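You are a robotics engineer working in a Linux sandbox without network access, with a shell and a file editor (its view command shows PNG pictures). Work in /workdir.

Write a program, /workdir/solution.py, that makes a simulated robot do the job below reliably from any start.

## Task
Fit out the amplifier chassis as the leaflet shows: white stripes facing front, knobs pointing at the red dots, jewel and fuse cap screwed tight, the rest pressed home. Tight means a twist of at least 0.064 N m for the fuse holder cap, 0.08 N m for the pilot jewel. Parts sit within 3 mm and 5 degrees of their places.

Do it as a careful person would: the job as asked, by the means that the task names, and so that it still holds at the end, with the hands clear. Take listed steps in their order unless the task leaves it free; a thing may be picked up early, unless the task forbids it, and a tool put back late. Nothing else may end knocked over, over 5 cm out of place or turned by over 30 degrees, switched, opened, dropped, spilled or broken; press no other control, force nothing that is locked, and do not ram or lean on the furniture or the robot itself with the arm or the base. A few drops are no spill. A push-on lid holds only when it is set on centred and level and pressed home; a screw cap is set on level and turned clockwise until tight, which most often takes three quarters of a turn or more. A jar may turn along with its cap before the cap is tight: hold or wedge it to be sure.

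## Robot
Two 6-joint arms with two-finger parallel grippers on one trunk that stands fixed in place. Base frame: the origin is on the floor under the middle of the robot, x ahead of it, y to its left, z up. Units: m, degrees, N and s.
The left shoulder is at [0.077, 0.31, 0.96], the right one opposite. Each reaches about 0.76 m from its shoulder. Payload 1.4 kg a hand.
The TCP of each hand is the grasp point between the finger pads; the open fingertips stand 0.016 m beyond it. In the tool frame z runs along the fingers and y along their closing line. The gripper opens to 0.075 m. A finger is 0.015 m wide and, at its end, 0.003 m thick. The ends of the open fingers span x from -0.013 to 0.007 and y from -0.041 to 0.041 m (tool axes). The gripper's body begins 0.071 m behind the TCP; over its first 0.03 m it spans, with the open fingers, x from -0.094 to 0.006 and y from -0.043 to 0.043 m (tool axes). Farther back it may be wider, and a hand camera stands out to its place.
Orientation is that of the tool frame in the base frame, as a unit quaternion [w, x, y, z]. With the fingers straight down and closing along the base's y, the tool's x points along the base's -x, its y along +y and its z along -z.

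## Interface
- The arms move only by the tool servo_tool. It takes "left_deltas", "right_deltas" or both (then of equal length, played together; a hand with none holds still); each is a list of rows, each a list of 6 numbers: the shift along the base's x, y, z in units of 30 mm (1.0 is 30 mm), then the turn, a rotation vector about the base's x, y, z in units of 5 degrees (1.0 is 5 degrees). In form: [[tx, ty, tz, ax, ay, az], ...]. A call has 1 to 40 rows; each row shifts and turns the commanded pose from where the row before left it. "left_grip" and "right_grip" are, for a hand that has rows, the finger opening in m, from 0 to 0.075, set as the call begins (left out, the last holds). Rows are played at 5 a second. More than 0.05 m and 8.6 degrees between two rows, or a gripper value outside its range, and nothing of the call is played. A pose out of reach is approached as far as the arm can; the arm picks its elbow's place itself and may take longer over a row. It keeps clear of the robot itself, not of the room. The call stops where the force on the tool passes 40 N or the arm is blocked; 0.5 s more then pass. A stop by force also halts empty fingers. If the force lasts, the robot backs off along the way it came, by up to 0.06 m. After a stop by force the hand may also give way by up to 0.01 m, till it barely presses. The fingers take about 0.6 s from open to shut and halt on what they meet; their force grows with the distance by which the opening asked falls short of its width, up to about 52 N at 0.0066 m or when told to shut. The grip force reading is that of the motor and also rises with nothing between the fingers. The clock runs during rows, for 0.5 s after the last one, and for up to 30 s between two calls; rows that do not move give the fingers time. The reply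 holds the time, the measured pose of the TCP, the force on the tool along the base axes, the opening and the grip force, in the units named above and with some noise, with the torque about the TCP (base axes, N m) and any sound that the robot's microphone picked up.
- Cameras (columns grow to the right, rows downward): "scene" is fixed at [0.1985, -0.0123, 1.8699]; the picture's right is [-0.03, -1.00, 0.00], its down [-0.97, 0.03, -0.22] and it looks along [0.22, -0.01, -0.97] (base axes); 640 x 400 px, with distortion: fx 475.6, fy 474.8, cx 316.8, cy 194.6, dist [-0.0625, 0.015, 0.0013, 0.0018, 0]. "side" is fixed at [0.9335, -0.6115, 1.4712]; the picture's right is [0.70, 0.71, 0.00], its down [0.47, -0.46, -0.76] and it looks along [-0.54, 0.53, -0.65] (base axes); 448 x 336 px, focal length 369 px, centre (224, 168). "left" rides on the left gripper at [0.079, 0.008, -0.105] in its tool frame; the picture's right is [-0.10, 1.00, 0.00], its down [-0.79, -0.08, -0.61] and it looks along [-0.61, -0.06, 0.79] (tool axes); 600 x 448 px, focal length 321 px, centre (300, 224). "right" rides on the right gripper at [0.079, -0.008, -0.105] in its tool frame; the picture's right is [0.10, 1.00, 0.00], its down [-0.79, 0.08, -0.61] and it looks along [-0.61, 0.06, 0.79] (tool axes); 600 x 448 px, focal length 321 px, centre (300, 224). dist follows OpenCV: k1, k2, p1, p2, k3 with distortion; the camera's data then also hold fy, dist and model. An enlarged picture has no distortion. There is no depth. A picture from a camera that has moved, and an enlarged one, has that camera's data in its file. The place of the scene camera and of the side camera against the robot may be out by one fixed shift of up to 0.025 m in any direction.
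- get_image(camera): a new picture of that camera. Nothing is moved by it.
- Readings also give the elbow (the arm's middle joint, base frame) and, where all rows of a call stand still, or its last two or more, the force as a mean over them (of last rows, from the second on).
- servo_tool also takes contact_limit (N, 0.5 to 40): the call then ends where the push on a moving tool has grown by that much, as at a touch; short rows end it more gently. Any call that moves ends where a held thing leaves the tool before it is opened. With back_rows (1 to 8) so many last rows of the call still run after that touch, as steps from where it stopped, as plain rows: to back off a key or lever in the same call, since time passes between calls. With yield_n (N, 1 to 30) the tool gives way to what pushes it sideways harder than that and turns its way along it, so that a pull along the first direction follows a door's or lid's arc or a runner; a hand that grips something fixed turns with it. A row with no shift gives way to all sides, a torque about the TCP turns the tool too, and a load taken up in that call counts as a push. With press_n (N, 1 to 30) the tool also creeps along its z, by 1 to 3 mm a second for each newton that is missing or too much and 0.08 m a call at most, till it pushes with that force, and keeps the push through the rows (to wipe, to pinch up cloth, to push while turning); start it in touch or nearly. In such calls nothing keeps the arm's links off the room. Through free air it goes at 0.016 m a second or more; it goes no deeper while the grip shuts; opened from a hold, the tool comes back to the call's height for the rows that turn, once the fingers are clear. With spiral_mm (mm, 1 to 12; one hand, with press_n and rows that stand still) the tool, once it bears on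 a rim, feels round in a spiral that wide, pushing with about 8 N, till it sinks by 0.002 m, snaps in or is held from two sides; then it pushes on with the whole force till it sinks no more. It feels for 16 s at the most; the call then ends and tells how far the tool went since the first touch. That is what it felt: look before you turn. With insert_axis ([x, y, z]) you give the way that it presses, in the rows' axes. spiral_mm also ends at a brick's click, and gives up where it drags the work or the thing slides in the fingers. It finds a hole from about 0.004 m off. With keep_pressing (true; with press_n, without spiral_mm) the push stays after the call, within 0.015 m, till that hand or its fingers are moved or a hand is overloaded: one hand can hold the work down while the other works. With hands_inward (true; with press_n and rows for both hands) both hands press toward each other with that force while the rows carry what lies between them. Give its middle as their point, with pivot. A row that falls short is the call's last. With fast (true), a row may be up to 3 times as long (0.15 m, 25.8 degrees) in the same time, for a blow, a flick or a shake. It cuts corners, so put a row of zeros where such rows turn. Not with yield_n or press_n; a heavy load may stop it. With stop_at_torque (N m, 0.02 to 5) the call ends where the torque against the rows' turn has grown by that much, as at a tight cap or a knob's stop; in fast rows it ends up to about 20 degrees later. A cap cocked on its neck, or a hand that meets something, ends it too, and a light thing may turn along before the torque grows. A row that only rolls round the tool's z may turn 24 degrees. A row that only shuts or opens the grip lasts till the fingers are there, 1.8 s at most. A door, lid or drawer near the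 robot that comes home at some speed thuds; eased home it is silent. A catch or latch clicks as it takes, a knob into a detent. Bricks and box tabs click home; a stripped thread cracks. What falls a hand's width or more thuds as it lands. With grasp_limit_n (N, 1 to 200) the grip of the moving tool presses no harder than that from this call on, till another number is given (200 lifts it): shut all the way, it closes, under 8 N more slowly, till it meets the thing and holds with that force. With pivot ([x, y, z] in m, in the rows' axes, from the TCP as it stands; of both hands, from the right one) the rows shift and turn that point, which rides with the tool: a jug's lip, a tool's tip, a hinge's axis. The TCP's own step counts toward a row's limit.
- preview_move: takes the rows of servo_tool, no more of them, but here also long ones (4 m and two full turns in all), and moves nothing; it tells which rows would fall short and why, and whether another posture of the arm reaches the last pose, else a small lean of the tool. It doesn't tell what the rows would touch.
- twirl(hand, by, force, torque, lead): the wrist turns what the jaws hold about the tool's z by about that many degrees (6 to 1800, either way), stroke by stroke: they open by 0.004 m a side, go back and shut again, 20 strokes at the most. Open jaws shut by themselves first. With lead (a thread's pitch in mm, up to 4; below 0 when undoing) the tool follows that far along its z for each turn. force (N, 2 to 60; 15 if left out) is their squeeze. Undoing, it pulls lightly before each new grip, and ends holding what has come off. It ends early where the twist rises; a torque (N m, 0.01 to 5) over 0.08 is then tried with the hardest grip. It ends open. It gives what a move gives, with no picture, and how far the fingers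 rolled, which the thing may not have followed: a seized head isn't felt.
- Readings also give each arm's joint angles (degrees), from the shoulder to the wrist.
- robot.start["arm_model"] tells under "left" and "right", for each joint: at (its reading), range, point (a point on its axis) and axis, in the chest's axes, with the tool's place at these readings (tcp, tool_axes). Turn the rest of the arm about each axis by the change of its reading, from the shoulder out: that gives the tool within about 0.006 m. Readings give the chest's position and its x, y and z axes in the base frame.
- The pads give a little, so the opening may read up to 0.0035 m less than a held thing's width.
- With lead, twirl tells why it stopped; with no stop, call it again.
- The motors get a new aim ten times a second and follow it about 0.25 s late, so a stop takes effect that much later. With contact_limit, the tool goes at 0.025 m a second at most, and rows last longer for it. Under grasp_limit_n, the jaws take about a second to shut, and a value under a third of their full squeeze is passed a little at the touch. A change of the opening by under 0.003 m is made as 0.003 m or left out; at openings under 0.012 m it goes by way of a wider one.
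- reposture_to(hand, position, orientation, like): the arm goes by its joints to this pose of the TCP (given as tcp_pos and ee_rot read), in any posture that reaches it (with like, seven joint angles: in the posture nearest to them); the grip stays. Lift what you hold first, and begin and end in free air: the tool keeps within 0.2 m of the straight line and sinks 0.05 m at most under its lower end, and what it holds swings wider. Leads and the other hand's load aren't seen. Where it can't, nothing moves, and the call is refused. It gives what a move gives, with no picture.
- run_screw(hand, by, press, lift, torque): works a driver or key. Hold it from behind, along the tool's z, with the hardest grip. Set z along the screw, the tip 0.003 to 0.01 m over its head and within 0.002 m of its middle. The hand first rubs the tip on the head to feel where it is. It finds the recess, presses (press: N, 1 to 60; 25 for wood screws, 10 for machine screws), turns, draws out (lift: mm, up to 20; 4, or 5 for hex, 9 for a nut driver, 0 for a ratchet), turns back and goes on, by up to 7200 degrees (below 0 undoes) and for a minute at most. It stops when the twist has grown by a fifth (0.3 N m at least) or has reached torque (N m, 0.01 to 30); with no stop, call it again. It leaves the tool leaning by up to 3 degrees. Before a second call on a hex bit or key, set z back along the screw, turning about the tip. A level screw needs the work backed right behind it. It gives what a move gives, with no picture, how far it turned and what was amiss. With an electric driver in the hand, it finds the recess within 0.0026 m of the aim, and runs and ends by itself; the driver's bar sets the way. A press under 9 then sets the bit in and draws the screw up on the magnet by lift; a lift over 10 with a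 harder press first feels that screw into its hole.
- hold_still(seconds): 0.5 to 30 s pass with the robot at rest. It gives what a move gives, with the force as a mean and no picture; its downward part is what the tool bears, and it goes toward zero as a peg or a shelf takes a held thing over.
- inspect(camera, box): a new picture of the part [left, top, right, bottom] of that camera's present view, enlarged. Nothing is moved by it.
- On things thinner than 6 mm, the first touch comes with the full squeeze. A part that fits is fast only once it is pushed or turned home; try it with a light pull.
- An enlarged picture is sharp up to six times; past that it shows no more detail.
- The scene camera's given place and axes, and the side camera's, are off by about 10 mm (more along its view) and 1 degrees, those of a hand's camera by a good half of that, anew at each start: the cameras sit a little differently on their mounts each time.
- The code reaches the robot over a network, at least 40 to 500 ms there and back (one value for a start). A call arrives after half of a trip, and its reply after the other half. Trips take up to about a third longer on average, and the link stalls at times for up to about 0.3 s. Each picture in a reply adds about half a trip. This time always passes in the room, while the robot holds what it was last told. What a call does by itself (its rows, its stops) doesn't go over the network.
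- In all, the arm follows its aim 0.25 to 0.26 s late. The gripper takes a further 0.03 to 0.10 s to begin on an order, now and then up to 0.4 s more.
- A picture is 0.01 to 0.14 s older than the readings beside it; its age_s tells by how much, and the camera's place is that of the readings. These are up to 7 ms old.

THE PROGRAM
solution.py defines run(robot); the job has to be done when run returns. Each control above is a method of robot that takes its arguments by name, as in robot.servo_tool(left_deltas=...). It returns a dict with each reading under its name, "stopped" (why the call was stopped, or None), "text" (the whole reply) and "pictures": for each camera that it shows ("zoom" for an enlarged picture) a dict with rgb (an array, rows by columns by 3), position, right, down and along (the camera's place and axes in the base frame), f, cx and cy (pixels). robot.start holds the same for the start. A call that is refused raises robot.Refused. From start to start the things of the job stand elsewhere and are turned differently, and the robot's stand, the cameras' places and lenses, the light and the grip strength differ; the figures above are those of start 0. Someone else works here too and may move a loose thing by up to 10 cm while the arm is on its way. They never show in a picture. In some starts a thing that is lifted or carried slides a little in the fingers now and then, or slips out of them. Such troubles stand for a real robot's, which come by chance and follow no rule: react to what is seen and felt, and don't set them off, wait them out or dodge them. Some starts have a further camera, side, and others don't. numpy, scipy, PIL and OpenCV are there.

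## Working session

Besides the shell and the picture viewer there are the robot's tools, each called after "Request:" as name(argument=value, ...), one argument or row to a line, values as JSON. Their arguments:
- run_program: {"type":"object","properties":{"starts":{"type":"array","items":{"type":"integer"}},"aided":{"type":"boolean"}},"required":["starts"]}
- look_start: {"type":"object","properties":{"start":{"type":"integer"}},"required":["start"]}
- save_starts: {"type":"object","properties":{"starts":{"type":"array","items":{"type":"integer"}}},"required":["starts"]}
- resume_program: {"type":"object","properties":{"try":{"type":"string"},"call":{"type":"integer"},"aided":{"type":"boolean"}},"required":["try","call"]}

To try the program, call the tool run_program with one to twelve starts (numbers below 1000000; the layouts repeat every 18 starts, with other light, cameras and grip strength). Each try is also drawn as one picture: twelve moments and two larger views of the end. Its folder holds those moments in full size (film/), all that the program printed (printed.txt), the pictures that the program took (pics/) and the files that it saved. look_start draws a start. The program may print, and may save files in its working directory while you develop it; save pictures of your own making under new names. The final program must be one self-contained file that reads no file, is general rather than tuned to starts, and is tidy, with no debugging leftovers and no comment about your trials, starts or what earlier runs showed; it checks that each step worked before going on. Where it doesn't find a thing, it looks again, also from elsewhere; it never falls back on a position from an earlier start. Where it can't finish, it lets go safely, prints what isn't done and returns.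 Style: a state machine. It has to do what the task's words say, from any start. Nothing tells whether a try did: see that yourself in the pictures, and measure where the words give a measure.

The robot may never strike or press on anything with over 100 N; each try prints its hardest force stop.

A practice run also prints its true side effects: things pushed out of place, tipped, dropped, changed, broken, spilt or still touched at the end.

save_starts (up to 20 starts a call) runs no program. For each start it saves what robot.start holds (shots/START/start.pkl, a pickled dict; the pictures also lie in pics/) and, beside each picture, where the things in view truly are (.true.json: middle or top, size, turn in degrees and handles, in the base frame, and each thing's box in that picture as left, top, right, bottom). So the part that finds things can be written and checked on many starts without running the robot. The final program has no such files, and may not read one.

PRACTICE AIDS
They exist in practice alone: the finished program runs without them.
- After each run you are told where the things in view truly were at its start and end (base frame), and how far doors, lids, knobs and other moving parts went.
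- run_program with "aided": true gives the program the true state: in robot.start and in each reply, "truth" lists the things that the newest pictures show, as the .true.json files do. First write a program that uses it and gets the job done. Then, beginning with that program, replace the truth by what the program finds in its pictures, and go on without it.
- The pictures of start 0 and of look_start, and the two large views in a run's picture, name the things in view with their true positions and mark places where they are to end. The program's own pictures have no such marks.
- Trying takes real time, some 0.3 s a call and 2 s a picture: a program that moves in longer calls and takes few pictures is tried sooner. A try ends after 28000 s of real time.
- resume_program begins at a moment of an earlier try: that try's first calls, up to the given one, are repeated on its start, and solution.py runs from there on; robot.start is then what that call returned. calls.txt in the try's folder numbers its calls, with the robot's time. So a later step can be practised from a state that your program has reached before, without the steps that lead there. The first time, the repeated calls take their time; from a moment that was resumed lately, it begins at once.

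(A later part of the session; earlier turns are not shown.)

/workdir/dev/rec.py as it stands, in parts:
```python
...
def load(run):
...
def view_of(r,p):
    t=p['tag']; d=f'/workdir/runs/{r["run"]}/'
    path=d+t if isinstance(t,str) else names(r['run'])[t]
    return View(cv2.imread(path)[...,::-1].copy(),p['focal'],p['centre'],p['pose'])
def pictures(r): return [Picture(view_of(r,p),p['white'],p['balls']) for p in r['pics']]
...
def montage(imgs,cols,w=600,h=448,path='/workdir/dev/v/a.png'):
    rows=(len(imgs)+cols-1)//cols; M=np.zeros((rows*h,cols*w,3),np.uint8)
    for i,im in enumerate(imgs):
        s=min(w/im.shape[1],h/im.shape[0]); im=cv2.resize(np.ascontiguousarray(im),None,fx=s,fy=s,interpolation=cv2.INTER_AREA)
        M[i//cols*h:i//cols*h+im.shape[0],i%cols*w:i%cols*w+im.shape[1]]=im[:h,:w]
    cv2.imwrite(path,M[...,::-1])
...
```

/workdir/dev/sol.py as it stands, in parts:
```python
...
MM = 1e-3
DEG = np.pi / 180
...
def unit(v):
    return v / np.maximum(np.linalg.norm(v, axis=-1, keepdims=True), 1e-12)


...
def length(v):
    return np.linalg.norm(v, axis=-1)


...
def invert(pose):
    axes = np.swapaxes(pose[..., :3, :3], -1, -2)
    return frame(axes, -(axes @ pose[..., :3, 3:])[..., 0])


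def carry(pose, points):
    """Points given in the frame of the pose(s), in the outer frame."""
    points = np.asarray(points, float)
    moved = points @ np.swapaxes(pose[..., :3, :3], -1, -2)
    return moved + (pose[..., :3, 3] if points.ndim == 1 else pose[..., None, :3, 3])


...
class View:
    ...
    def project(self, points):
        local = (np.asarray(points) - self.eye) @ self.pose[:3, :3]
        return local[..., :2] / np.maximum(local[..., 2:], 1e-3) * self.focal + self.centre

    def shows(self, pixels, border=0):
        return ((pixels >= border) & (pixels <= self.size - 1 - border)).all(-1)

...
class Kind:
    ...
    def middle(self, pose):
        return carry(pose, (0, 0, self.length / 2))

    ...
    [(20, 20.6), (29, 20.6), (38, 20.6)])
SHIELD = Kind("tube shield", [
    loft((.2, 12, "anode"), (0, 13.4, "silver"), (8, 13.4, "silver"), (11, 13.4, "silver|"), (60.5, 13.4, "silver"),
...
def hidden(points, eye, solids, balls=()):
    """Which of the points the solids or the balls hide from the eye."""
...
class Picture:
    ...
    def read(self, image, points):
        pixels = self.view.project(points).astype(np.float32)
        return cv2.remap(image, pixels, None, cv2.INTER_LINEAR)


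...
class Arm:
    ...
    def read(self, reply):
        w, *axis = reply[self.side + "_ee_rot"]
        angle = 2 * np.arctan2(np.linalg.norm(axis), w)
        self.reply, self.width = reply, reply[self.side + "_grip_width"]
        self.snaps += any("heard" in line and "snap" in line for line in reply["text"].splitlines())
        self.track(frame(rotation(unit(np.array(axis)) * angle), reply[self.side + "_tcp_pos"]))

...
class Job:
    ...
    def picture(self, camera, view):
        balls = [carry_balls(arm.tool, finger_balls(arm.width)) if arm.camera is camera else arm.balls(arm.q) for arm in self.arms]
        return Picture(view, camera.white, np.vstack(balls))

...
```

```bash
cd /workdir; cat src/50_robot.py
```

```text
# ---------------------------------------------------------------------------------------------
# The robot: cameras and arms in the frame of the chassis
# ---------------------------------------------------------------------------------------------

ROUGH_BASE = shift(-.585, 0, -.797)


class Camera:
    """Takes enlarged pictures of places."""

    def __init__(self, robot, name):
        picture = robot.start["pictures"][name]
        self.robot, self.name = robot, name
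        self.whole, self.distortion = View.of(picture), picture.get("dist", (0, 0))[:2]
        self.whites = []

    @property
    def white(self):
        """The colour of the top plate in this camera's pictures."""
        return np.median(self.whites, 0)

    def balance(self, view):
        pixels = view.project(np.stack(np.meshgrid(np.linspace(-.09, .02, 12), np.linspace(-.16, .16, 30), 0), -1))
        u, v = pixels[view.shows(pixels)].astype(int).T
        if len(u) > 100 and len(self.whites) < 9:
            self.whites.append(np.percentile(view.rgb[v, u], 55, axis=0))

    def place(self, read=None):
        """The camera's true pose, given the one that came with its latest picture."""
        raise NotImplementedError

    def outline(self):
        """The camera's whole view from where it is now, without a new picture."""
        return self.whole.at(self.place())

    def raw_pixels(self, points):
        view = self.outline()
        flat = np.clip((view.project(points) - view.centre) / view.focal, -1.5, 1.5)
        square = (flat ** 2).sum(-1, keepdims=True)
        return view.centre + view.focal * flat * (1 + self.distortion[0] * square + self.distortion[1] * square ** 2)

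    def take(self, middle, zoom):
        half = self.whole.size / zoom / 2
        middle = np.clip(middle, half, self.whole.size - half)
        box = [round(float(edge), 2) for edge in (*(middle - half), *(middle + half))]
        view = View.of(self.robot.inspect(camera=self.name, box=box)["pictures"]["zoom"])
        return view.at(self.place(view.pose))

    def shoot(self, points, most=6.0):
        """One picture of these points, as large as it can be."""
        pixels = np.clip(self.raw_pixels(points), 0, self.whole.size)
        low, high = pixels.min(0), pixels.max(0)
        return self.take((low + high) / 2, np.clip((self.whole.size / (high - low + 6)).min(), 1.05, most))

    def map(self, height, low, high, resolution):
        """A top view of a level rectangle, pieced together from as many pictures as it takes."""
        view = self.outline()
        grid = np.stack(np.meshgrid(*np.linspace(low, high, 40).T, height), -1).reshape(-1, 3)
        zoom = np.clip(resolution * np.median(view.depth(grid)) / view.focal, 1.05, 6)
        pixels = self.raw_pixels(grid)
        pixels, step = pixels[view.shows(pixels)], .9 * view.size / zoom
        tiles = []
        if len(pixels):
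            count = np.ceil((np.ptp(pixels, axis=0) + 1) / step)
            corner = (pixels.min(0) + pixels.max(0) - count * step) / 2
            tiles = [self.take(corner + (cell + .5) * step, zoom) for cell in np.unique((pixels - corner) // step, axis=0)]
        return stitch(top_view(tiles[0].eye if tiles else view.eye, height, low, high, resolution), tiles)


class FixedCamera(Camera):
    """A camera in the room."""

    def __init__(self, robot, name):
        super().__init__(robot, name)
        self.pose = ROUGH_BASE @ self.whole.pose

    def place(self, read=None):
        return self.pose

    def register(self, lettering):
        """Finds the camera's true pose by the lettering; tells whether that worked."""
        ahead = carry(self.pose @ invert(self.whole.pose), (.58, 0, 0))[:2]
        view = self.map(0, ahead - (.2, .42), ahead + (.2, .42), 1200)
        found = lettering.locate(view, .26, np.arange(-15, 16, 3) * DEG, [1], (.03, .03))
        if found:
            self.pose = found[0] @ invert(view.pose) @ self.pose
            view = self.map(0, (-.1, -.17), (.05, .17), 2400)
            found = lettering.refine(view, (.05, .05), False)
        if found:
            self.pose = found[0] @ invert(view.pose) @ self.pose
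            self.balance(view.at(found[0]))
        return bool(found)

    def robot_base(self):
        """The robot's level base frame, as far as this camera's given place tells it."""
        level = turn(2, heading(self.pose @ invert(self.whole.pose)))
        return shift(*self.pose[:3, 3] - carry(level, self.whole.eye)) @ level


class HandCamera(Camera):
    def __init__(self, robot, arm):
        super().__init__(robot, arm.side)
        self.arm = arm

    def place(self, read=None):
        if read is not None:
            self.arm.track(read @ invert(self.arm.model.nominal_mount))
        return self.arm.tool @ self.arm.model.mount


class Arm:
    """One arm with its gripper and its camera, moved and read in true poses."""
    ROW = np.array([.03] * 3 + [5 * DEG] * 3)

    def __init__(self, robot, side):
        self.robot, self.side = robot, side
        self.origin = shift(.06, .3 * SIDES[side], .96)
        self.rest = np.array([80 * SIDES[side], -5, 75, 60, 0, 0]) * DEG
        self.camera = HandCamera(robot, self)
        self.q, self.lag, self.snaps = None, np.zeros(6), 0
        self.read(robot.start)
        self.aim, self.opening = self.reading, self.width
        self.model = ArmModel(ROUGH_BASE @ self.origin, invert(self.aim) @ self.camera.whole.pose)

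    def read(self, reply):
        w, *axis = reply[self.side + "_ee_rot"]
        angle = 2 * np.arctan2(np.linalg.norm(axis), w)
        self.reply, self.width = reply, reply[self.side + "_grip_width"]
        self.snaps += any("heard" in line and "snap" in line for line in reply["text"].splitlines())
        self.track(frame(rotation(unit(np.array(axis)) * angle), reply[self.side + "_tcp_pos"]))

    def track(self, reading):
        q = inverse(invert(self.origin) @ reading)
        if self.q is not None:
            self.lag = np.clip(self.lag + q - self.q, -ArmModel.BACKLASH, ArmModel.BACKLASH)
        self.q, self.reading = q, reading

    @property
    def tool(self):
        return self.model.tool(self.q, self.lag)

    @property
    def aimed(self):
        return inverse(invert(self.origin) @ self.aim)

    @property
    def parked(self):
        return np.abs(self.q - self.rest).max() < 5 * DEG

    def play(self, steps, grip=None, **options):
        """Plays steps of the aim, given in the robot's axes; the robot takes shifts in tenths of a millimetre."""
        steps = np.array(steps)
        steps[:, :3] = np.diff(steps[:, :3].cumsum(0).round(4), axis=0, prepend=0)
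        if grip is not None:
            self.opening = options[self.side + "_grip"] = float(np.clip(grip, 0, .075))
        for first in range(0, len(steps), 40):
            rows = steps[first:first + 40]
            self.read(self.robot.servo_tool(**{self.side + "_deltas": (rows / self.ROW).tolist()}, **options))
            for row in rows:
                self.aim = advance(self.aim, row)
            if self.reply["stopped"]:
                reason = self.reply["stopped"]
                self.regain()
                raise Stopped(reason)

    def regain(self):
        """Sets the aim to where the arm is; a stop, or many rows, leave it at an unknown place nearby."""
        self.aim, reply = self.reading, self.reply
        try:
            self.read(self.robot.reposture_to(hand=self.side, position=reply[self.side + "_tcp_pos"],
                                              orientation=reply[self.side + "_ee_rot"], like=reply[self.side + "_joint angles"]))
        except self.robot.Refused as refusal:  #DEV
            trace("refused", refusal)  #DEV
        except self.robot.Refused:
            pass

    def steps_through(self, angles, stretch=1):
        """Steps of the aim through these motor angles."""
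        aims = [self.aim, *(self.origin @ forward(np.asarray(angles)))]
        steps = []
        for before, after in zip(aims, aims[1:]):
            step = gap(before, after)
            count = int(max(length(step[:3]) / .048, length(step[3:]) / (8.4 * DEG)) / stretch) + 1
            steps += [step / count] * count
        return steps

    def follow(self, waypoints, **options):
        """Moves through motor angles along straight lines between them, easing in and out."""
        angles = np.array([self.q, *waypoints])
        fine = np.concatenate([np.linspace(a, b, 12, endpoint=False) for a, b in zip(angles, angles[1:])] + [angles[-1:]])
        tools = forward(fine)
        lengths = [max(length(step[:3]) / .044, length(step[3:]) / (7.8 * DEG), 1e-6) for step in map(gap, tools, tools[1:])]
        along = np.r_[0, np.cumsum(lengths)]
        speeds = np.ones(int(along[-1]) + 2)
        speeds[[0, -1]] = .5
        stations = np.cumsum(speeds) / speeds.sum() * along[-1]
        self.play(self.steps_through(np.stack([np.interp(stations, along, joint) for joint in fine.T], -1)), **options)

    def glide(self, tool, speed=.06, slack=0.0):
        """Moves along a straight line to a true pose."""
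        start = self.tool
        whole = gap(start, tool)
        count = int(max(length(whole[:3]), .25 * length(whole[3:])) / (.2 * speed)) + 1
        tools = advance(start, np.linspace(0, whole, count + 1)[1:])
        self.play(self.steps_through(self.model.motor_angles(tools) + slack))

    def approach(self, tool, way, distances):
        """Closes in on a true pose along `way`; tells by how much the joints trail their aim in doing so."""
        slack = np.zeros(6)
        for index, distance in enumerate(distances):
            station = shift(*-way * distance) @ tool
            aim = self.model.motor_angles(station) + slack
            self.play(self.steps_through([(self.aimed + aim) / 2, aim]))
            trace(f"    approach {distance / MM:.0f} off", (gap(station, self.tool) / np.repeat([MM, DEG], 3)).round(1))  #DEV
            if index and length(gap(self.tool, station)[:3]) > 8 * MM:
                raise Trouble("something is in the hand's way")
            slack += (self.aimed - self.q + self.lag - slack) * (.7 if index else 1)
        return slack

    def settle(self, tool, tolerance=MM, tries=2):
        """Shifts the aim till the tool rests at a true pose; tells how far it is still off."""
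        for _ in range(tries):
            if length(gap(self.tool, tool)[:3] * (1, 1, .6)) > tolerance:
                change = self.model.motor_angles(tool) - self.model.motor_angles(self.tool)
                self.play(self.steps_through([self.aimed + .8 * change]))
        return length(gap(self.tool, tool)[:3])

    def give(self, q, force, point):
        """How far the aim has to lie beyond the motor angles q for the hand to press with forces at a point."""
        axes, lever = self.model.base[:3, :3], point - self.model.tool(q)[:3, 3]
        return np.concatenate([force @ axes, np.cross(lever, force) @ axes], -1) @ jacobian(q) / STIFFNESS

    def shove(self, q, force, point):
        """Presses down briefly, leaning the push only as far as the soft joints need to bear it."""
        lean = np.stack(np.meshgrid(*[np.linspace(-.5, .5, 21)] * 2), -1).reshape(-1, 2)
        give = self.give(q, force * np.c_[lean, -np.ones(len(lean))], point)
        strain = np.maximum((np.abs(give) / MOST_GIVE).max(1), 1) - np.minimum(joint_room(q + give), 0) / (10 * DEG)
        best = np.argmin(strain + 4 * (lean ** 2).sum(1))
        trace(f"  shove {force} lean {lean[best]} give {(give[best] / DEG).round(1)} room {joint_room(q + give[best]) / DEG:.0f}")  #DEV
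        self.play(self.steps_through(q + np.outer((.2, .4, .4, 1, 1, .4, .03), give[best]), 3), fast=True)

    def grip(self, opening, force=200):
        self.play([np.zeros(6)] * (1 if opening else 2), opening, grasp_limit_n=force)

    def balls(self, q, load=None, opening=None):
        """Balls that fill the fingers, the rest of the hand, what it holds and the arm at these motor angles."""
        hand = np.vstack([finger_balls(self.width if opening is None else opening), BODY, np.zeros((0, 4)) if load is None else load])
        return np.concatenate([carry_balls(self.model.tool(q), hand), arm_balls(self.model.base, q)], -2)

    def solids(self):
        """The room that the other arm has to leave this one."""
        balls = [] if self.parked else self.balls(self.q)
        return [Solid.cylinder(shift(*centre), radius + .015, -radius - .015, radius + .015)
                for *centre, radius in balls if radius != 19 * MM and (radius > .01 or radius < 2 * MM)]

    def route(self, goal, solids, load=None, opening=None):
        """Waypoints to motor angles that keep off the solids, the more so the farther from both ends; or None."""
        ends = self.balls(np.array([self.q, goal]), load, opening)
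        tight = clearance(ends, solids)

        def clear(start, end):
            balls = self.balls(np.linspace(start, end, 2 + int(np.abs(end - start).max() / (1.5 * DEG))), load, opening)
            away = length(balls[:, None, 0, :3] - ends[:, 0, :3])
            return (clearance(balls, solids) >= np.minimum((tight + .15 * away).min(1) - 1.5 * MM, .018)).all()

        def travel(vias):
            return np.abs(np.diff([self.q, *vias, goal], axis=0) * (1, 1, 1, .7, .7, .4)).sum()

        if joint_room(goal) < -2 * DEG:
            return None
        rises = np.outer((0, 4, 8, 13, 19, 26, 35), (0, -1, 0, .6, 0, 0))
        swerves = np.random.default_rng(0).normal((0, -15, 10, 5, 0, 0), (8, 10, 15, 15, 12, 8), (40, 6))
        for detours in (rises[:1], rises, np.vstack([rises, swerves])):
            firsts, lasts = ([via for via in np.clip(end + detours * DEG, JOINT_LOW + DEG, JOINT_HIGH - DEG) if clear(end, via)]
                             for end in (self.q, goal))
            pairs = sorted(((first, last) for first in firsts for last in lasts), key=travel)
            for first, last in pairs[:50] + pairs[50::8]:
                if clear(first, last):
                    return [first, last, goal]
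        return None

    def move(self, goal, solids, load=None, opening=None):
        route = self.route(goal, solids, load, opening)
        if not route:
            raise Trouble("no clear way for the arm")
        self.follow(route, grip=opening)

    def outlooks(self, target, distances, solids, aside=(12 * DEG, 24 * DEG), count=8000):
        """Motor angles at which the camera has the target beside the fingers, and where the camera is then."""
        low, high = (-np.pi, 0, -np.pi, aside[0], distances[0]), (np.pi, 70 * DEG, np.pi, aside[1], distances[1])
        yaw, pitch, roll, tilt, distance = np.random.default_rng(0).uniform(low, high, (count, 5)).T
        axes = turn(2, yaw) @ turn(1, np.pi - pitch) @ turn(2, roll)
        cameras = axes @ self.model.mount @ turn(0, tilt)
        eyes = target - cameras[:, :3, 2] * distance[:, None]
        q = self.model.motor_angles(shift(*(eyes - cameras[:, :3, 3]).T) @ axes)
        able = (joint_room(q) > 8 * DEG) & (np.abs(q[:, 4]) < 62 * DEG) & (np.abs(q[:, 5]) < 95 * DEG)
        able[able] = clearance(self.balls(q[able]), solids, .04) > .03
        return q[able], eyes[able]

    def sight(self, view, found):
        """Corrects the arm's model by a pose of its camera that the lettering has given."""
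        if found:
            self.model.learn(self.q, self.lag, *found[:2])
            self.camera.balance(view.at(found[0]))
```

```bash
cd /workdir; cat dev/ed.py dev/tr.sh dev/rec.py dev/log.py dev/only.py dev/build.py | cut -c1-200; ls dev; ls runs | tail -20
```

```text
def edit(p,*pairs):
    p='/workdir/'+p; s=open(p).read()
    for a,b in pairs:
        assert s.count(a)==1,(p,a,s.count(a)); s=s.replace(a,b)
    open(p,'w').write(s)
def between(p,a,b,new):
    p='/workdir/'+p; s=open(p).read(); i=s.index(a); j=s.index(b,i+1) if b else len(s); open(p,'w').write(s[:i]+new+s[j:])
#!/bin/bash
# tr.sh run [from-pattern] : compact trace
grep -v "^  search\|  approach\|^  cal \|^  refit\|^  bearings" /workdir/runs/$1/trace.txt | sed -E 's/ +/ /g; s/\[ /[/g; s/ \]/]/g; s/ (tube|shield|holder|pointer|pilot|mains|can) / /g; s/ ax \[[^]]*
import sys,pickle,os,glob
sys.path.insert(0,'/workdir/dev')
from sol import *
import sol
np.set_printoptions(precision=3,suppress=True,linewidth=170)
def load(run):
    out=[]
    with open(f'/workdir/runs/{run}/records.pkl','rb') as f:
        while True:
            try: r=pickle.load(f)
            except EOFError: break
            r['run']=run; r['K']=KINDS[r['kind']]
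            if 'solids' in r: r['solids']=[Solid(*s) for s in r['solids']]
            out.append(r)
    return out
import functools
@functools.cache
def names(run):
    calls=[int(l.split()[0]) for l in open(f'/workdir/runs/{run}/calls.txt') if 'inspect' in l]
    return dict(zip(calls,sorted(glob.glob(f'/workdir/runs/{run}/pics/*_zoom.png'),key=lambda p:int(os.path.basename(p).split('_')[0]))))
def view_of(r,p):
    t=p['tag']; d=f'/workdir/runs/{r["run"]}/'
    path=d+t if isinstance(t,str) else names(r['run'])[t]
    return View(cv2.imread(path)[...,::-1].copy(),p['focal'],p['centre'],p['pose'])
def pictures(r): return [Picture(view_of(r,p),p['white'],p['balls']) for p in r['pics']]
def draw(view,kind,pose,scale=1,color=(0,255,0),img=None,solids=()):
    if img is None: img=cv2.resize(view.rgb,None,fx=scale,fy=scale,interpolation=cv2.INTER_CUBIC)
    if pose is not None:
        L=Look(Picture(view,np.array([200,200,200.])),kind,pose)
        for u,v in (view.project(carry(pose,L.points))+.5)*scale-.5: cv2.circle(img,(int(round(u)),int(round(v))),1,color,-1)
    for s in solids:
        pts=s.corners()
        for u,v in (view.project(pts)+.5)*scale-.5:
            if abs(u)<5000 and abs(v)<5000: cv2.circle(img,(int(round(u)),int(round(v))),1,(255,255,0),-1)
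    return img
def upright_img(view,img):
    return img[::-1,::-1] if view.pose[2,1]>0 else img
def montage(imgs,cols,w=600,h=448,path='/workdir/dev/v/a.png'):
    rows=(len(imgs)+cols-1)//cols; M=np.zeros((rows*h,cols*w,3),np.uint8)
    for i,im in enumerate(imgs):
        s=min(w/im.shape[1],h/im.shape[0]); im=cv2.resize(np.ascontiguousarray(im),None,fx=s,fy=s,interpolation=cv2.INTER_AREA)
        M[i//cols*h:i//cols*h+im.shape[0],i%cols*w:i%cols*w+im.shape[1]]=im[:h,:w]
    cv2.imwrite(path,M[...,::-1])
if __name__=='__main__':
    run=sys.argv[1]; ns=[int(x) for x in sys.argv[2:]]
    R=load(run)
    if not ns:
        print([(r['name'],r['n']) for r in R if r['name'] in('held','seated','seen')]); sys.exit()
    imgs=[]
    for r in R:
        if r['n'] in ns and r['name']!='refit':
            for p in r['pics']:
                v=view_of(r,p); im=draw(v,r['K'],r['match'] and r['match']['pose'],solids=FITTINGS[2:])
                im=np.ascontiguousarray(upright_img(v,im)); cv2.putText(im,f"{r['name']} {r['n']}",(5,20),0,.6,(255,255,0),2); imgs.append(im)
    montage(imgs,min(3,len(imgs)))
import pickle, time, os, re
np.set_printoptions(precision=4,suppress=True,linewidth=170)
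_T=open('trace.txt','w'); _R=open('records.pkl','wb'); ROBOT=None
def trace(*a):
    print(*a,file=_T,flush=True)
class Logged:
    def __init__(s,r): s._r=r; s.start=r.start; s.Refused=r.Refused; s.n=0; s.t=0; s.truth=r.start.get('truth'); s.known={}; s.job=None
    def __getattr__(s,name):
        def f(**k):
            r=getattr(s._r,name)(**k); s.n+=1; s.t=r.get('t',s.t)
            if name=='inspect':
                s.truth=r.get('truth'); s.known[id(r['pictures']['zoom']['rgb'])]=s.n
            if 'heard' in r['text']: trace('   >>> #',s.n,[l for l in r['text'].splitlines() if 'heard' in l])
            return r
        return f
def truths():
    yc=round(-ROBOT.job.arms[0].model.base[1,3]/.05+6)*.05
    return [dict(t,p=np.array(t['centre'])-(.585,yc,.798)) for t in ROBOT.truth or []]
def record(name,kind,guess,match,pictures,**more):
    near=None; text=f'  {name} {kind.name}'
    if match:
        m=kind.middle(match.pose); text+=f' {(m/MM).round(1)} ax {match.pose[:3,2].round(2)} e{match.edges:.2f} c{match.colours:.2f} s{match.share:.2f}'
        if guess is not None: text+=f' moved {((m-kind.middle(guess))/MM).round(1)} {length(gap(guess,match.pose)[3:])/DEG:.0f}d'
        ts=[t for t in truths() if t['name']==kind.name]
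        if ts:
            near=min(ts,key=lambda t:length(t['p']-m)); text+=f' ERR {((m-near["p"])/MM).round(1)} tilt {np.degrees(np.arccos(match.pose[2,2])):.0f}/{near["tilt"]} yaw {near["yaw"]}'
    else: text+=' none'
    trace(text)
    pics=[]
    for p in pictures:
        if not hasattr(p,'tag'):
            p.tag=ROBOT.known.get(id(p.view.rgb)) if p.view.rgb.shape[1]<=640 else None
            if p.tag is None: p.tag=f'map{ROBOT.n}.jpg'; cv2.imwrite(p.tag,p.view.rgb[...,::-1],[1,92])
        pics.append(dict(tag=p.tag,focal=p.view.focal,centre=p.view.centre,pose=p.view.pose,white=p.white,balls=p.balls))
    if 'solids' in more: more['solids']=[(s.pose,s.half,s.radius) for s in more['solids']]
    pickle.dump(dict(name=name,kind=kind.name,n=ROBOT.n,guess=guess,match=match and vars(match),pics=pics,truth=near,truths=truths(),**more),_R); _R.flush()
START=int(re.findall(r'start(\d+)',os.getcwd())[-1])
def run(robot):
    global ROBOT
    ROBOT=Logged(robot); job=ROBOT.job=Job(ROBOT)
    only=ONLY.get(START)
    if only is not None: job.bench.sockets=[job.bench.sockets[i] for i in only]
    try: job.run()
    except Exception:
        import traceback; trace(traceback.format_exc()); print(traceback.format_exc()[-400:])
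    trace('END',ROBOT.n,ROBOT.t,'cpu',round(time.process_time()))
ONLY={}
ONLY={0:[14,15,16],19:[10,13],22:[9,12],20:[3,6,14],25:[11,9,12],29:[9,10,12,13]}
if START==19:
    _cal=Job.calibrate
    def calibrate(self):
        r=_cal(self)
        arm=self.vantage(self.arms,np.array([[.16,0,.1]]),unit(np.array([-1,0,.4])),(.3,.5))
        for y in (.14,0,-.14):
            for z in (.2,.05): arm.camera.shoot(np.array([(.15+.27*z,y+a,z+b) for a in(-.09,.09) for b in(-.08,.08)]))
        return r
    Job.calibrate=calibrate
"""build.py [main.py] : concatenates src/ (+ dev logging unless 'final') into solution.py and dev/sol.py"""
import sys,glob,base64,zlib,textwrap,re,numpy as np
def source():
    s=''.join(open(f).read() for f in sorted(glob.glob('/workdir/src/*.py')))
    ink=np.load('/workdir/dev/ink_b.npy')>.45
    b=base64.b64encode(zlib.compress(np.packbits(ink).tobytes(),9)).decode()
    s=s.replace('@@LETTERING@@','\n'.join(textwrap.wrap(b,116)))
    for m in set(re.findall(r'@@(\w+)@@',s)): s=s.replace(f'@@{m}@@',open(f'/workdir/dev/{m}.txt').read().strip())
    return s
if __name__=='__main__':
    s=source(); open('/workdir/dev/sol.py','w').write(s)
    if sys.argv[1:]==['final']:
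        s=''.join(l for l in s.splitlines(True) if '#DEV' not in l)
        s=re.sub(r'\n{4,}','\n\n\n',s); open('/workdir/solution.py','w').write(s.rstrip()+'\n')
    elif sys.argv[1:]:
        for f in sys.argv[1:]: s+='\n'+open('/workdir/dev/'+f).read()
        open('/workdir/solution.py','w').write(s)
    print(len(s.splitlines()),'lines')
004_start0.loc
004_start4.loc
ang.py
b0.py
base0.py
bench.pkl
build.py
cal0.py
cal1.py
cal2.py
data.py
dr.py
e1.py
ed.py
f0.py
f1.py
f2.py
f3.py
f4.py
f5.py
f6.py
f7.py
fits0.pkl
fr0.py
fr1.py
fr2.py
g0.py
g1.py
geo0.py
geo1.py
ink_a.npy
ink_b.npy
jac.py
k0.py
k1.py
kin0.py
ld.py
loc0.py
log.py
m_cal.py
m_cal2.py
m_cal3.py
m_survey.py
mock.out
mock.py
mont.py
only.py
ortho0.py
ortho_a.npy
ortho_b.npy
p0.py
p1.py
plot.py
rec.py
s0.py
sh.py
sol.py
st0.py
st1.py
st2.py
st3.py
stats.pkl
t0.py
t1.py
t2.py
t3.py
tmpl0.py
tmpl1.py
tr.sh
v
v1.py
warp.npy
x1.py
x10.py
x11.py
x12.py
x13.py
x14.py
x15.py
x2.py
x3.py
x4.py
x5.py
x6.py
x7.py
x8.py
x9.py
x_base.py
x_drift.py
x_feel.py
027_start26
027_start29
028_start0
028_start19
028_start20
028_start21
028_start22
028_start23
029_start0
029_start19
029_start22
029_start25
029_start26
029_start29
030_start36
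030_start39
030_start41
030_start46
030_start50
030_start53
```

```bash
cd /workdir; cat dev/st2.py dev/st3.py dev/v1.py | cut -c1-220; cat src/20_view.py | head -110
```

```text
from rec import *
from multiprocessing import Pool
cv2.setNumThreads(1)
R=[r for run in sorted(glob.glob('/workdir/runs/030*')) for r in load(os.path.basename(run)) if r['name']=='seated' and r['K'] in STRIPES and r['truth']]
seen=set(); Q=[]
for r in R:
    t=(r['truth']['yaw']+270)%360-180; k=(r['run'],r['kind'],t,round(r['guess'][1,3],2))
    if abs(t)<85 and k not in seen: seen.add(k); r['t']=t; Q.append(r)
def one(i):
    r=Q[i]; kind=r['K']; pic=pictures(r)[0]; out=[]
    h=kind.length/2
    for colour,rounds in ((100,4),(30,5),(10,6)):
        spread=[(.3*MM,0,0,0,0,0),(0,.3*MM,0,0,0,0),(0,0,2.5*MM,0,0,0),np.array([h,0,0,0,1,0])*1.5*DEG,np.array([0,-h,0,1,0,0])*1.5*DEG]
        m=fit(kind,r['guess'],spread,[pic],r['solids'],colour=colour,rounds=rounds)
        row=[]
        for dr in (0,.6,1):
            old=STRIPES[kind]; STRIPES[kind]=(*old[:2],old[2]+dr); s=stripe_turn(kind,m.pose,pic,r['solids']); STRIPES[kind]=old
            row.append(np.nan if s is None else wrap(heading(m.pose)+s)/DEG-r['t'])
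        out.append(row+[m.edges])
    return r['run'][-2:],r['kind'][:5],r['t'],np.array(out)
if __name__=='__main__':
    with Pool(2) as p: res=p.map(one,range(len(Q)))
    for a in sorted(res,key=lambda a:(a[1],a[2])): print(*a[:3],*[str(x.round(1)[:3])+f' {x[3]:.2f}' for x in a[3]])
    E=np.array([a[3] for a in res]); print(np.sqrt(np.nanmean(E**2,0)))
from rec import *
import collections
D=collections.defaultdict(list); tilts=collections.defaultdict(list)
for run in sorted(glob.glob('/workdir/runs/02[5-9]*')+glob.glob('/workdir/runs/03*')):
    if not os.path.exists(run+'/records.pkl'): continue
    R=load(os.path.basename(run)); seen=set()
    for r in R:
        m=r['match']
        if not m or r['name'] not in('seen','search','seated') or not r['truths']: continue
        mid=r['K'].middle(m['pose']); ok=r['truth'] is not None and length(mid-r['truth']['p'])<.008
        k=(r['name'],r['kind'],*(mid/.02).round(),isinstance(r['pics'][0]['tag'],str),r['pics'][0]['pose'][2,3]>.8)
        if k in seen or m['share']<.3: continue
        seen.add(k)
        cam='scene' if r['pics'][0]['pose'][2,3]>.8 else 'hand'
        if not ok and r['truth'] is None: continue
        D[r['kind'],r['name'],cam,ok].append((m['edges'],m['colours']))
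    if '030' in run:
        T={}
        for r in R:
            for t in r['truths']:
                if abs(t['p'][1])<.17 and abs(t['p'][0])<.1: T[t['name'],*(t['p'][:2]/.03).round()]=t['tilt']
        for k,v in T.items(): tilts[k[0]].append(v)
for k in sorted(D):
    v=np.array(D[k]); s=v[:,0]+.3*v[:,1]
    if k[3]: print(k[0][:8],*k[1:3],len(v),f'emin {v[:,0].min():.2f} med {np.median(v[:,0]):.2f}; lowest', ' '.join(f'{a:.2f}/{b:.2f}' for a,b in v[np.argsort(s)[:3]]))
    else: print('   FALSE',k[0][:8],*k[1:3],len(v),' '.join(f'{a:.2f}/{b:.2f}' for a,b in v[np.argsort(-v[:,0])[:7]]))
print(dict(tilts))
from rec import *
imgs=[]
def add(run,name,n,which=None):
    for r in load(run):
        if r['n']==n and r['name']==name:
            for i,p in enumerate(r['pics']):
                if which is None or i==which:
                    v=view_of(r,p); im=draw(v,r['K'],r['match'] and r['match']['pose'])
                    im=np.ascontiguousarray(upright_img(v,im)); cv2.putText(im,f"{run[-2:]} {r['name']} {r['n']}",(5,20),0,.6,(255,255,0),2); imgs.append(im)
if __name__=='__main__':
  R=load('030_start46'); print([(r['name'],r['n']) for r in R if r['n']>797 and r['n']<915 and r['name'] in('held','seen')])
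  add('030_start36','seen',736); add('030_start36','seen',734)
  h=[r['n'] for r in R if r['name']=='held' and r['n']>807]
  add('030_start46','held',h[0]); add('030_start46','held',h[1])
  s=[r['n'] for r in R if r['name']=='seen' and r['n']>900]
  add('030_start46','seen',s[0]); add('030_start46','seen',s[2]); add('030_start46','seen',s[3])
  montage(imgs,3,500,374)
# ---------------------------------------------------------------------------------------------
# Pictures, and where they were taken from
# ---------------------------------------------------------------------------------------------

@dataclass
class View:
    """A pinhole picture. The pose's axes are the picture's right, its down and its line of sight."""
    rgb: np.ndarray
    focal: float
    centre: np.ndarray
    pose: np.ndarray

    @classmethod
    def of(cls, picture):
        axes = np.array([picture["right"], picture["down"], picture["along"]], float).T
        left, _, right = np.linalg.svd(axes)
        return cls(picture["rgb"], picture["f"], np.array([picture["cx"], picture["cy"]]) - .5,
                   frame(left @ right, picture["position"]))

    def at(self, pose):
        return View(self.rgb, self.focal, self.centre, pose)

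    @property
    def size(self):
        return np.array(self.rgb.shape[1::-1])

    @property
    def eye(self):
        return self.pose[:3, 3]

    @property
    def matrix(self):
        """The 3 x 4 projection matrix."""
        lens = np.array([[self.focal, 0, self.centre[0]], [0, self.focal, self.centre[1]], [0, 0, 1]])
        return lens @ invert(self.pose)[:3]

    def depth(self, points):
        return (np.asarray(points) - self.eye) @ self.pose[:3, 2]

    def project(self, points):
        local = (np.asarray(points) - self.eye) @ self.pose[:3, :3]
        return local[..., :2] / np.maximum(local[..., 2:], 1e-3) * self.focal + self.centre

    def shows(self, pixels, border=0):
        return ((pixels >= border) & (pixels <= self.size - 1 - border)).all(-1)

    def on_level(self, pixels, height):
        """Where the rays through these pixels meet the level plane at that height."""
        flat = (np.asarray(pixels, float) - self.centre) / self.focal
        rays = flat @ self.pose[:3, :2].T + self.pose[:3, 2]
        return self.eye + rays * (height - self.eye[2]) / rays[..., 2:]

    def paint(self, mask, points, value):
        """Sets the mask where it shows the convex hull of the points."""
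        hull = cv2.convexHull(np.clip(self.project(points), -2e4, 2e4).round().astype(np.int32))
        cv2.fillConvexPoly(mask, hull, value)

    def homography(self, other):
        """Maps this view's pixels to those of another one that is taken from the same place."""
        return other.matrix[:, :3] @ np.linalg.inv(self.matrix[:, :3])


def top_view(eye, height, low, high, resolution):
    """An empty view from `eye` that maps a level rectangle to scale, x up and y to the left."""
    pose = frame([[0, -1, 0], [-1, 0, 0], [0, 0, -1]], eye)
    size = np.ceil((np.array(high) - low)[::-1] * resolution).astype(int)
    centre = (np.array(high) - eye[:2])[::-1] * resolution
    return View(np.zeros((size[1], size[0], 3), np.uint8), resolution * (eye[2] - height), centre, pose)


def stitch(target, tiles):
    """Fills a view from others that are taken from the same place; what none shows stays black."""
    for tile in tiles:
        mapping, size = target.homography(tile), tuple(target.size)
        picture = cv2.warpPerspective(tile.rgb, mapping, size, flags=cv2.WARP_INVERSE_MAP | cv2.INTER_CUBIC,
                                      borderMode=cv2.BORDER_REPLICATE)
        shown = cv2.warpPerspective(np.ones(tile.rgb.shape[:2], np.uint8), mapping, size,
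                                    flags=cv2.WARP_INVERSE_MAP | cv2.INTER_NEAREST) > 0
        target.rgb[shown] = np.maximum(picture[shown], 1)
    return target


# The lettering and the dial dots on the top plate: one bit a pixel, 4 pixels a millimetre.
LETTERING = """
@@LETTERING@@
"""


class Lettering:
    """Finds where a picture was taken from by the lettering on the chassis."""
    TO_PLATE = np.array([[0, -.25 * MM, 99.875 * MM], [-.25 * MM, 0, 179.875 * MM], [0, 0, 0], [0, 0, 1]])
    DOT = 28

    def __init__(self):
        bits = np.frombuffer(zlib.decompress(base64.b64decode(LETTERING)), np.uint8)
        ink = np.unpackbits(bits).reshape(800, 1440)
        self.ink = ink.astype(np.float32)
        self.patches = []
        for x, y, w, h, _ in cv2.connectedComponentsWithStats(cv2.dilate(ink, np.ones((3, 13), np.uint8)))[2][1:]:
            if w < 40:
                self.patches.append((x + (w - self.DOT) // 2, y + (h - self.DOT) // 2, self.DOT, self.DOT))
            else:
                count = round(w / 55)
                self.patches += [(x + i * w // count, y - 4, w // count, h + 8) for i in range(count)]
        self.points = np.array([self.TO_PLATE[:3] @ [x + w / 2 - .5, y + h / 2 - .5, 1] for x, y, w, h in self.patches])

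    def guesses(self, view, span, rolls, scales):
        """Poses near the view's own at which the lettering as a whole lines up, the best first."""
        shrink = min(1.0, 600 * view.depth((-.03, 0, 0)) / view.focal)
        grey = cv2.resize(view.rgb[..., 1], None, fx=shrink, fy=shrink, interpolation=cv2.INTER_AREA).astype(np.float32)
```

```bash
cd /workdir/dev; cat > v2.py <<'EOF'
from rec import *
imgs=[]
seen=set()
for run in ['030_start36','030_start41','030_start46','030_start53']:
    for r in load(run):
        if r['kind']=='tube shield' and r['name']=='seen' and r['truth'] and r['match']['share']>.5:
            m=r['match']; mid=r['K'].middle(m['pose'])
            if length(mid-r['truth']['p'])>.008: continue
            p=r['pics'][0]; k=(run,*(mid/.02).round(),p['pose'][2,3]>.8)
            if k in seen: continue
            seen.add(k)
            v=view_of(r,p); im=np.ascontiguousarray(v.rgb.copy())
            u=v.project(carry(m['pose'],(0,0,.062))); cv2.circle(im,tuple(u.astype(int)),4,(0,255,0),-1)
            cv2.putText(im,f"{run[-2:]} {r['n']} t{r['truth']['tilt']} y{r['truth']['yaw']} e{m['edges']:.2f}",(5,25),0,.9,(255,255,0),2); imgs.append(im)
print(len(imgs))
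montage(imgs[:30],6,320,240)
EOF
python3 v2.py
```

```text
70
```

View /workdir/dev/v/a.png

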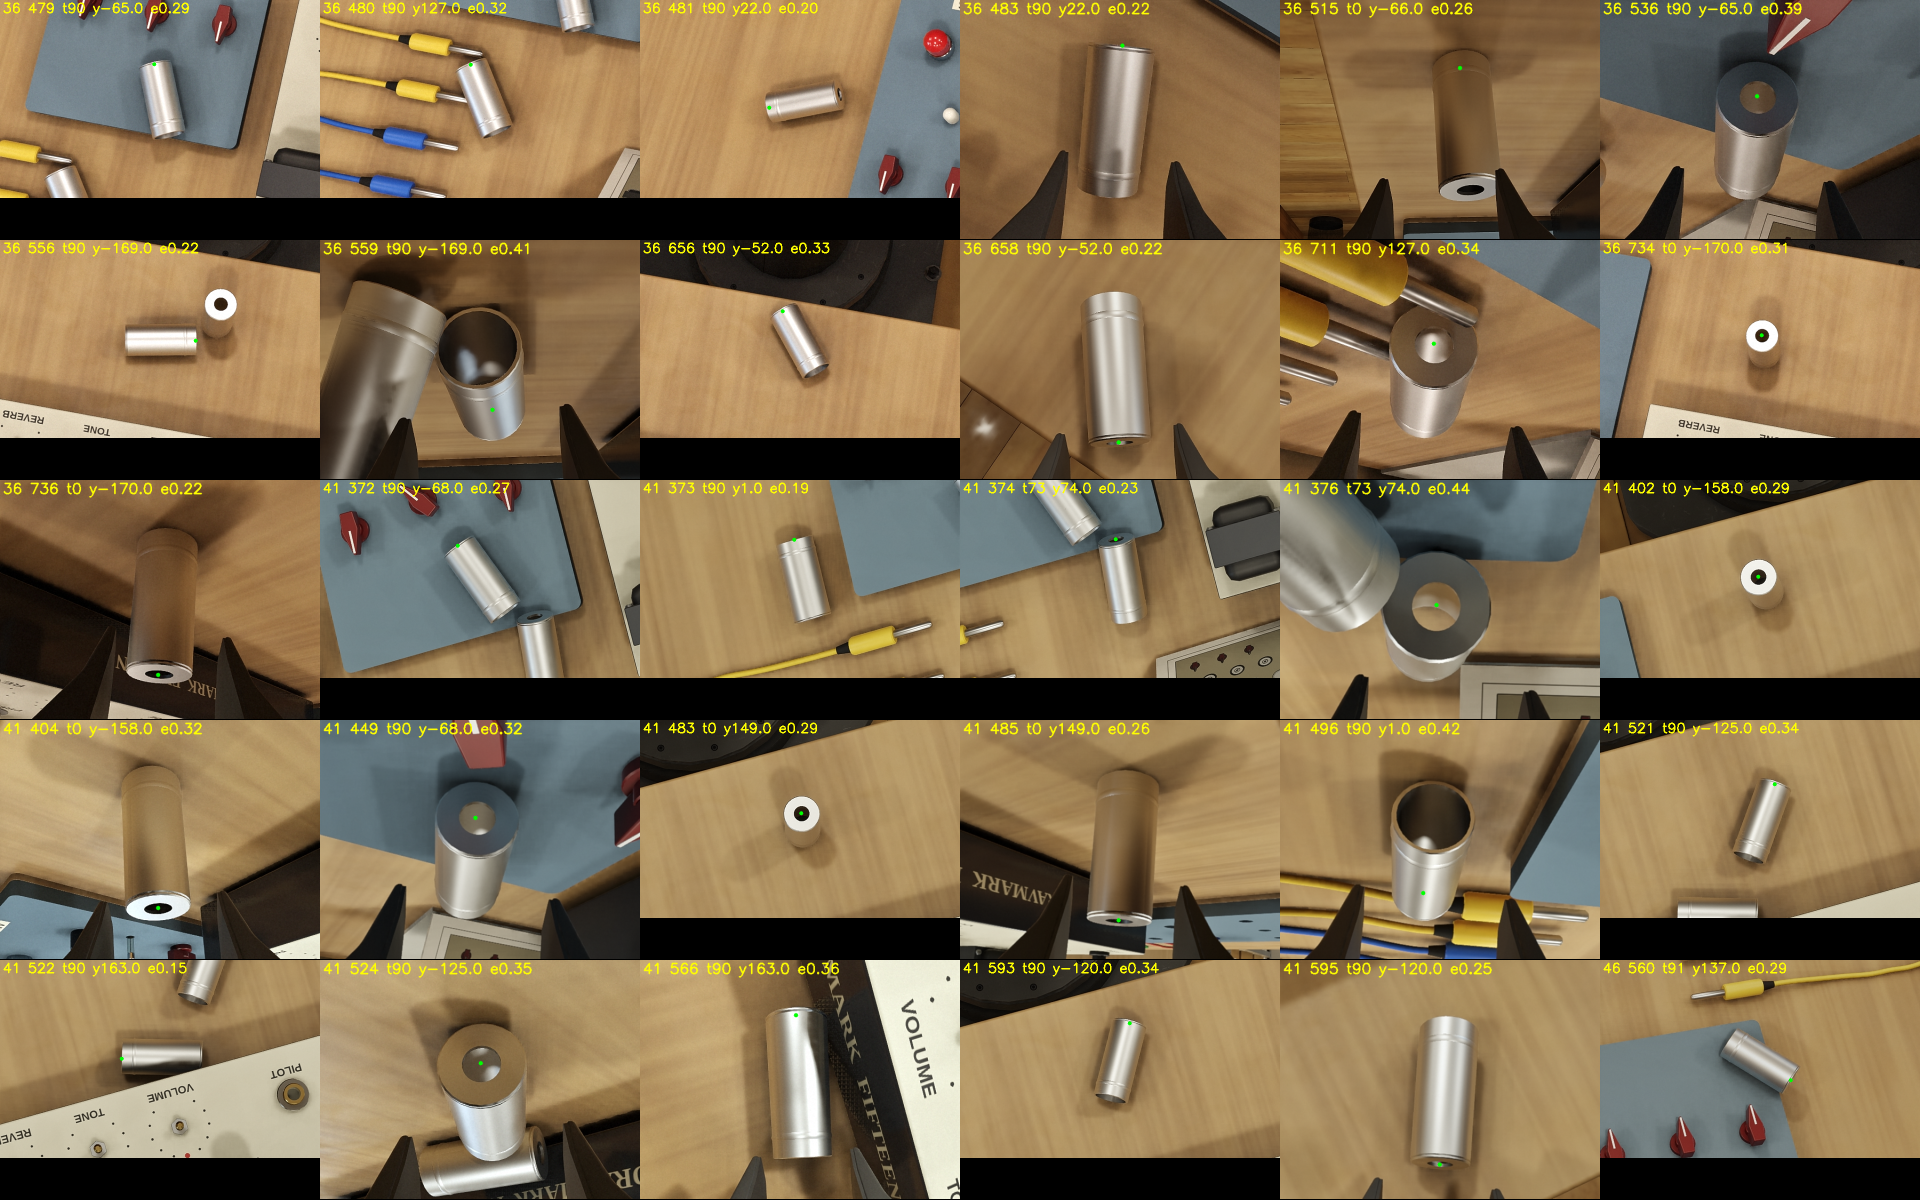

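```bash
cd /workdir/dev; cat > sh2.py <<'EOF'
from rec import *
def unwrap(pose,picture,solids=()):
    eye=carry(invert(pose),picture.view.eye)
    angles=np.arctan2(eye[1],eye[0])+np.linspace(-50,50,21)*DEG
    heights=np.linspace(0,62*MM,125)[:,None]
    pts=carry(pose,np.stack(np.broadcast_arrays(.0134*np.cos(angles),.0134*np.sin(angles),heights),-1))
    grey=np.log(cv2.GaussianBlur(picture.view.rgb.astype(np.float32).mean(-1),(0,0),.7)+10)
    u=picture.read(grey,pts)
    hid=hidden(pts.reshape(-1,3),picture.view.eye,solids,picture.balls).reshape(u.shape)|~picture.view.shows(picture.view.project(pts),2)
    return u,hid
rows=[];seen=set()
for run in sorted(os.path.basename(x) for x in glob.glob('/workdir/runs/02[5-9]*')+glob.glob('/workdir/runs/03*')):
    if not os.path.exists(f'/workdir/runs/{run}/records.pkl'): continue
    for r in load(run):
        if r['kind']=='tube shield' and r['name'] in('seen',) and r['truth'] and r['match']['share']>.4:
            m=r['match']; mid=r['K'].middle(m['pose'])
            if length(mid-r['truth']['p'])>.008: continue
            p=r['pics'][0]; k=(run,*(mid/.02).round(),*(p['pose'][:3,3]/.05).round())
            if k in seen: continue
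            seen.add(k)
            pic=pictures(r)[0]
            u,h=unwrap(m['pose'],pic)
            look=unit(pic.view.eye-mid)@m['pose'][:3,2]
            rows.append((run[-2:],r['n'],'S' if p['pose'][2,3]>.8 else 'h',look,m['pose'][2,2],u,h))
pickle.dump(rows,open('sh2.pkl','wb'))
print(len(rows))
imgs=[]
for run,n,c,look,up,u,h in rows:
    d=u-cv2.GaussianBlur(u,(1,0),sigmaX=.01,sigmaY=4)
    im=np.clip(128+d*900,0,255).astype(np.uint8); im=np.dstack([im]*3); im[h]=(80,0,0)
    im=cv2.resize(im,(84,190),interpolation=cv2.INTER_AREA); im=np.vstack([np.zeros((34,84,3),np.uint8),im])
    cv2.putText(im,f"{run} {n}{c}",(2,14),0,.45,(255,255,0),1); cv2.putText(im,f"{look:.1f} {up:.0f}",(2,30),0,.45,(255,255,0),1); imgs.append(im)
montage(imgs[:110],22,86,226)
EOF
python3 sh2.py
```

```text
95
```

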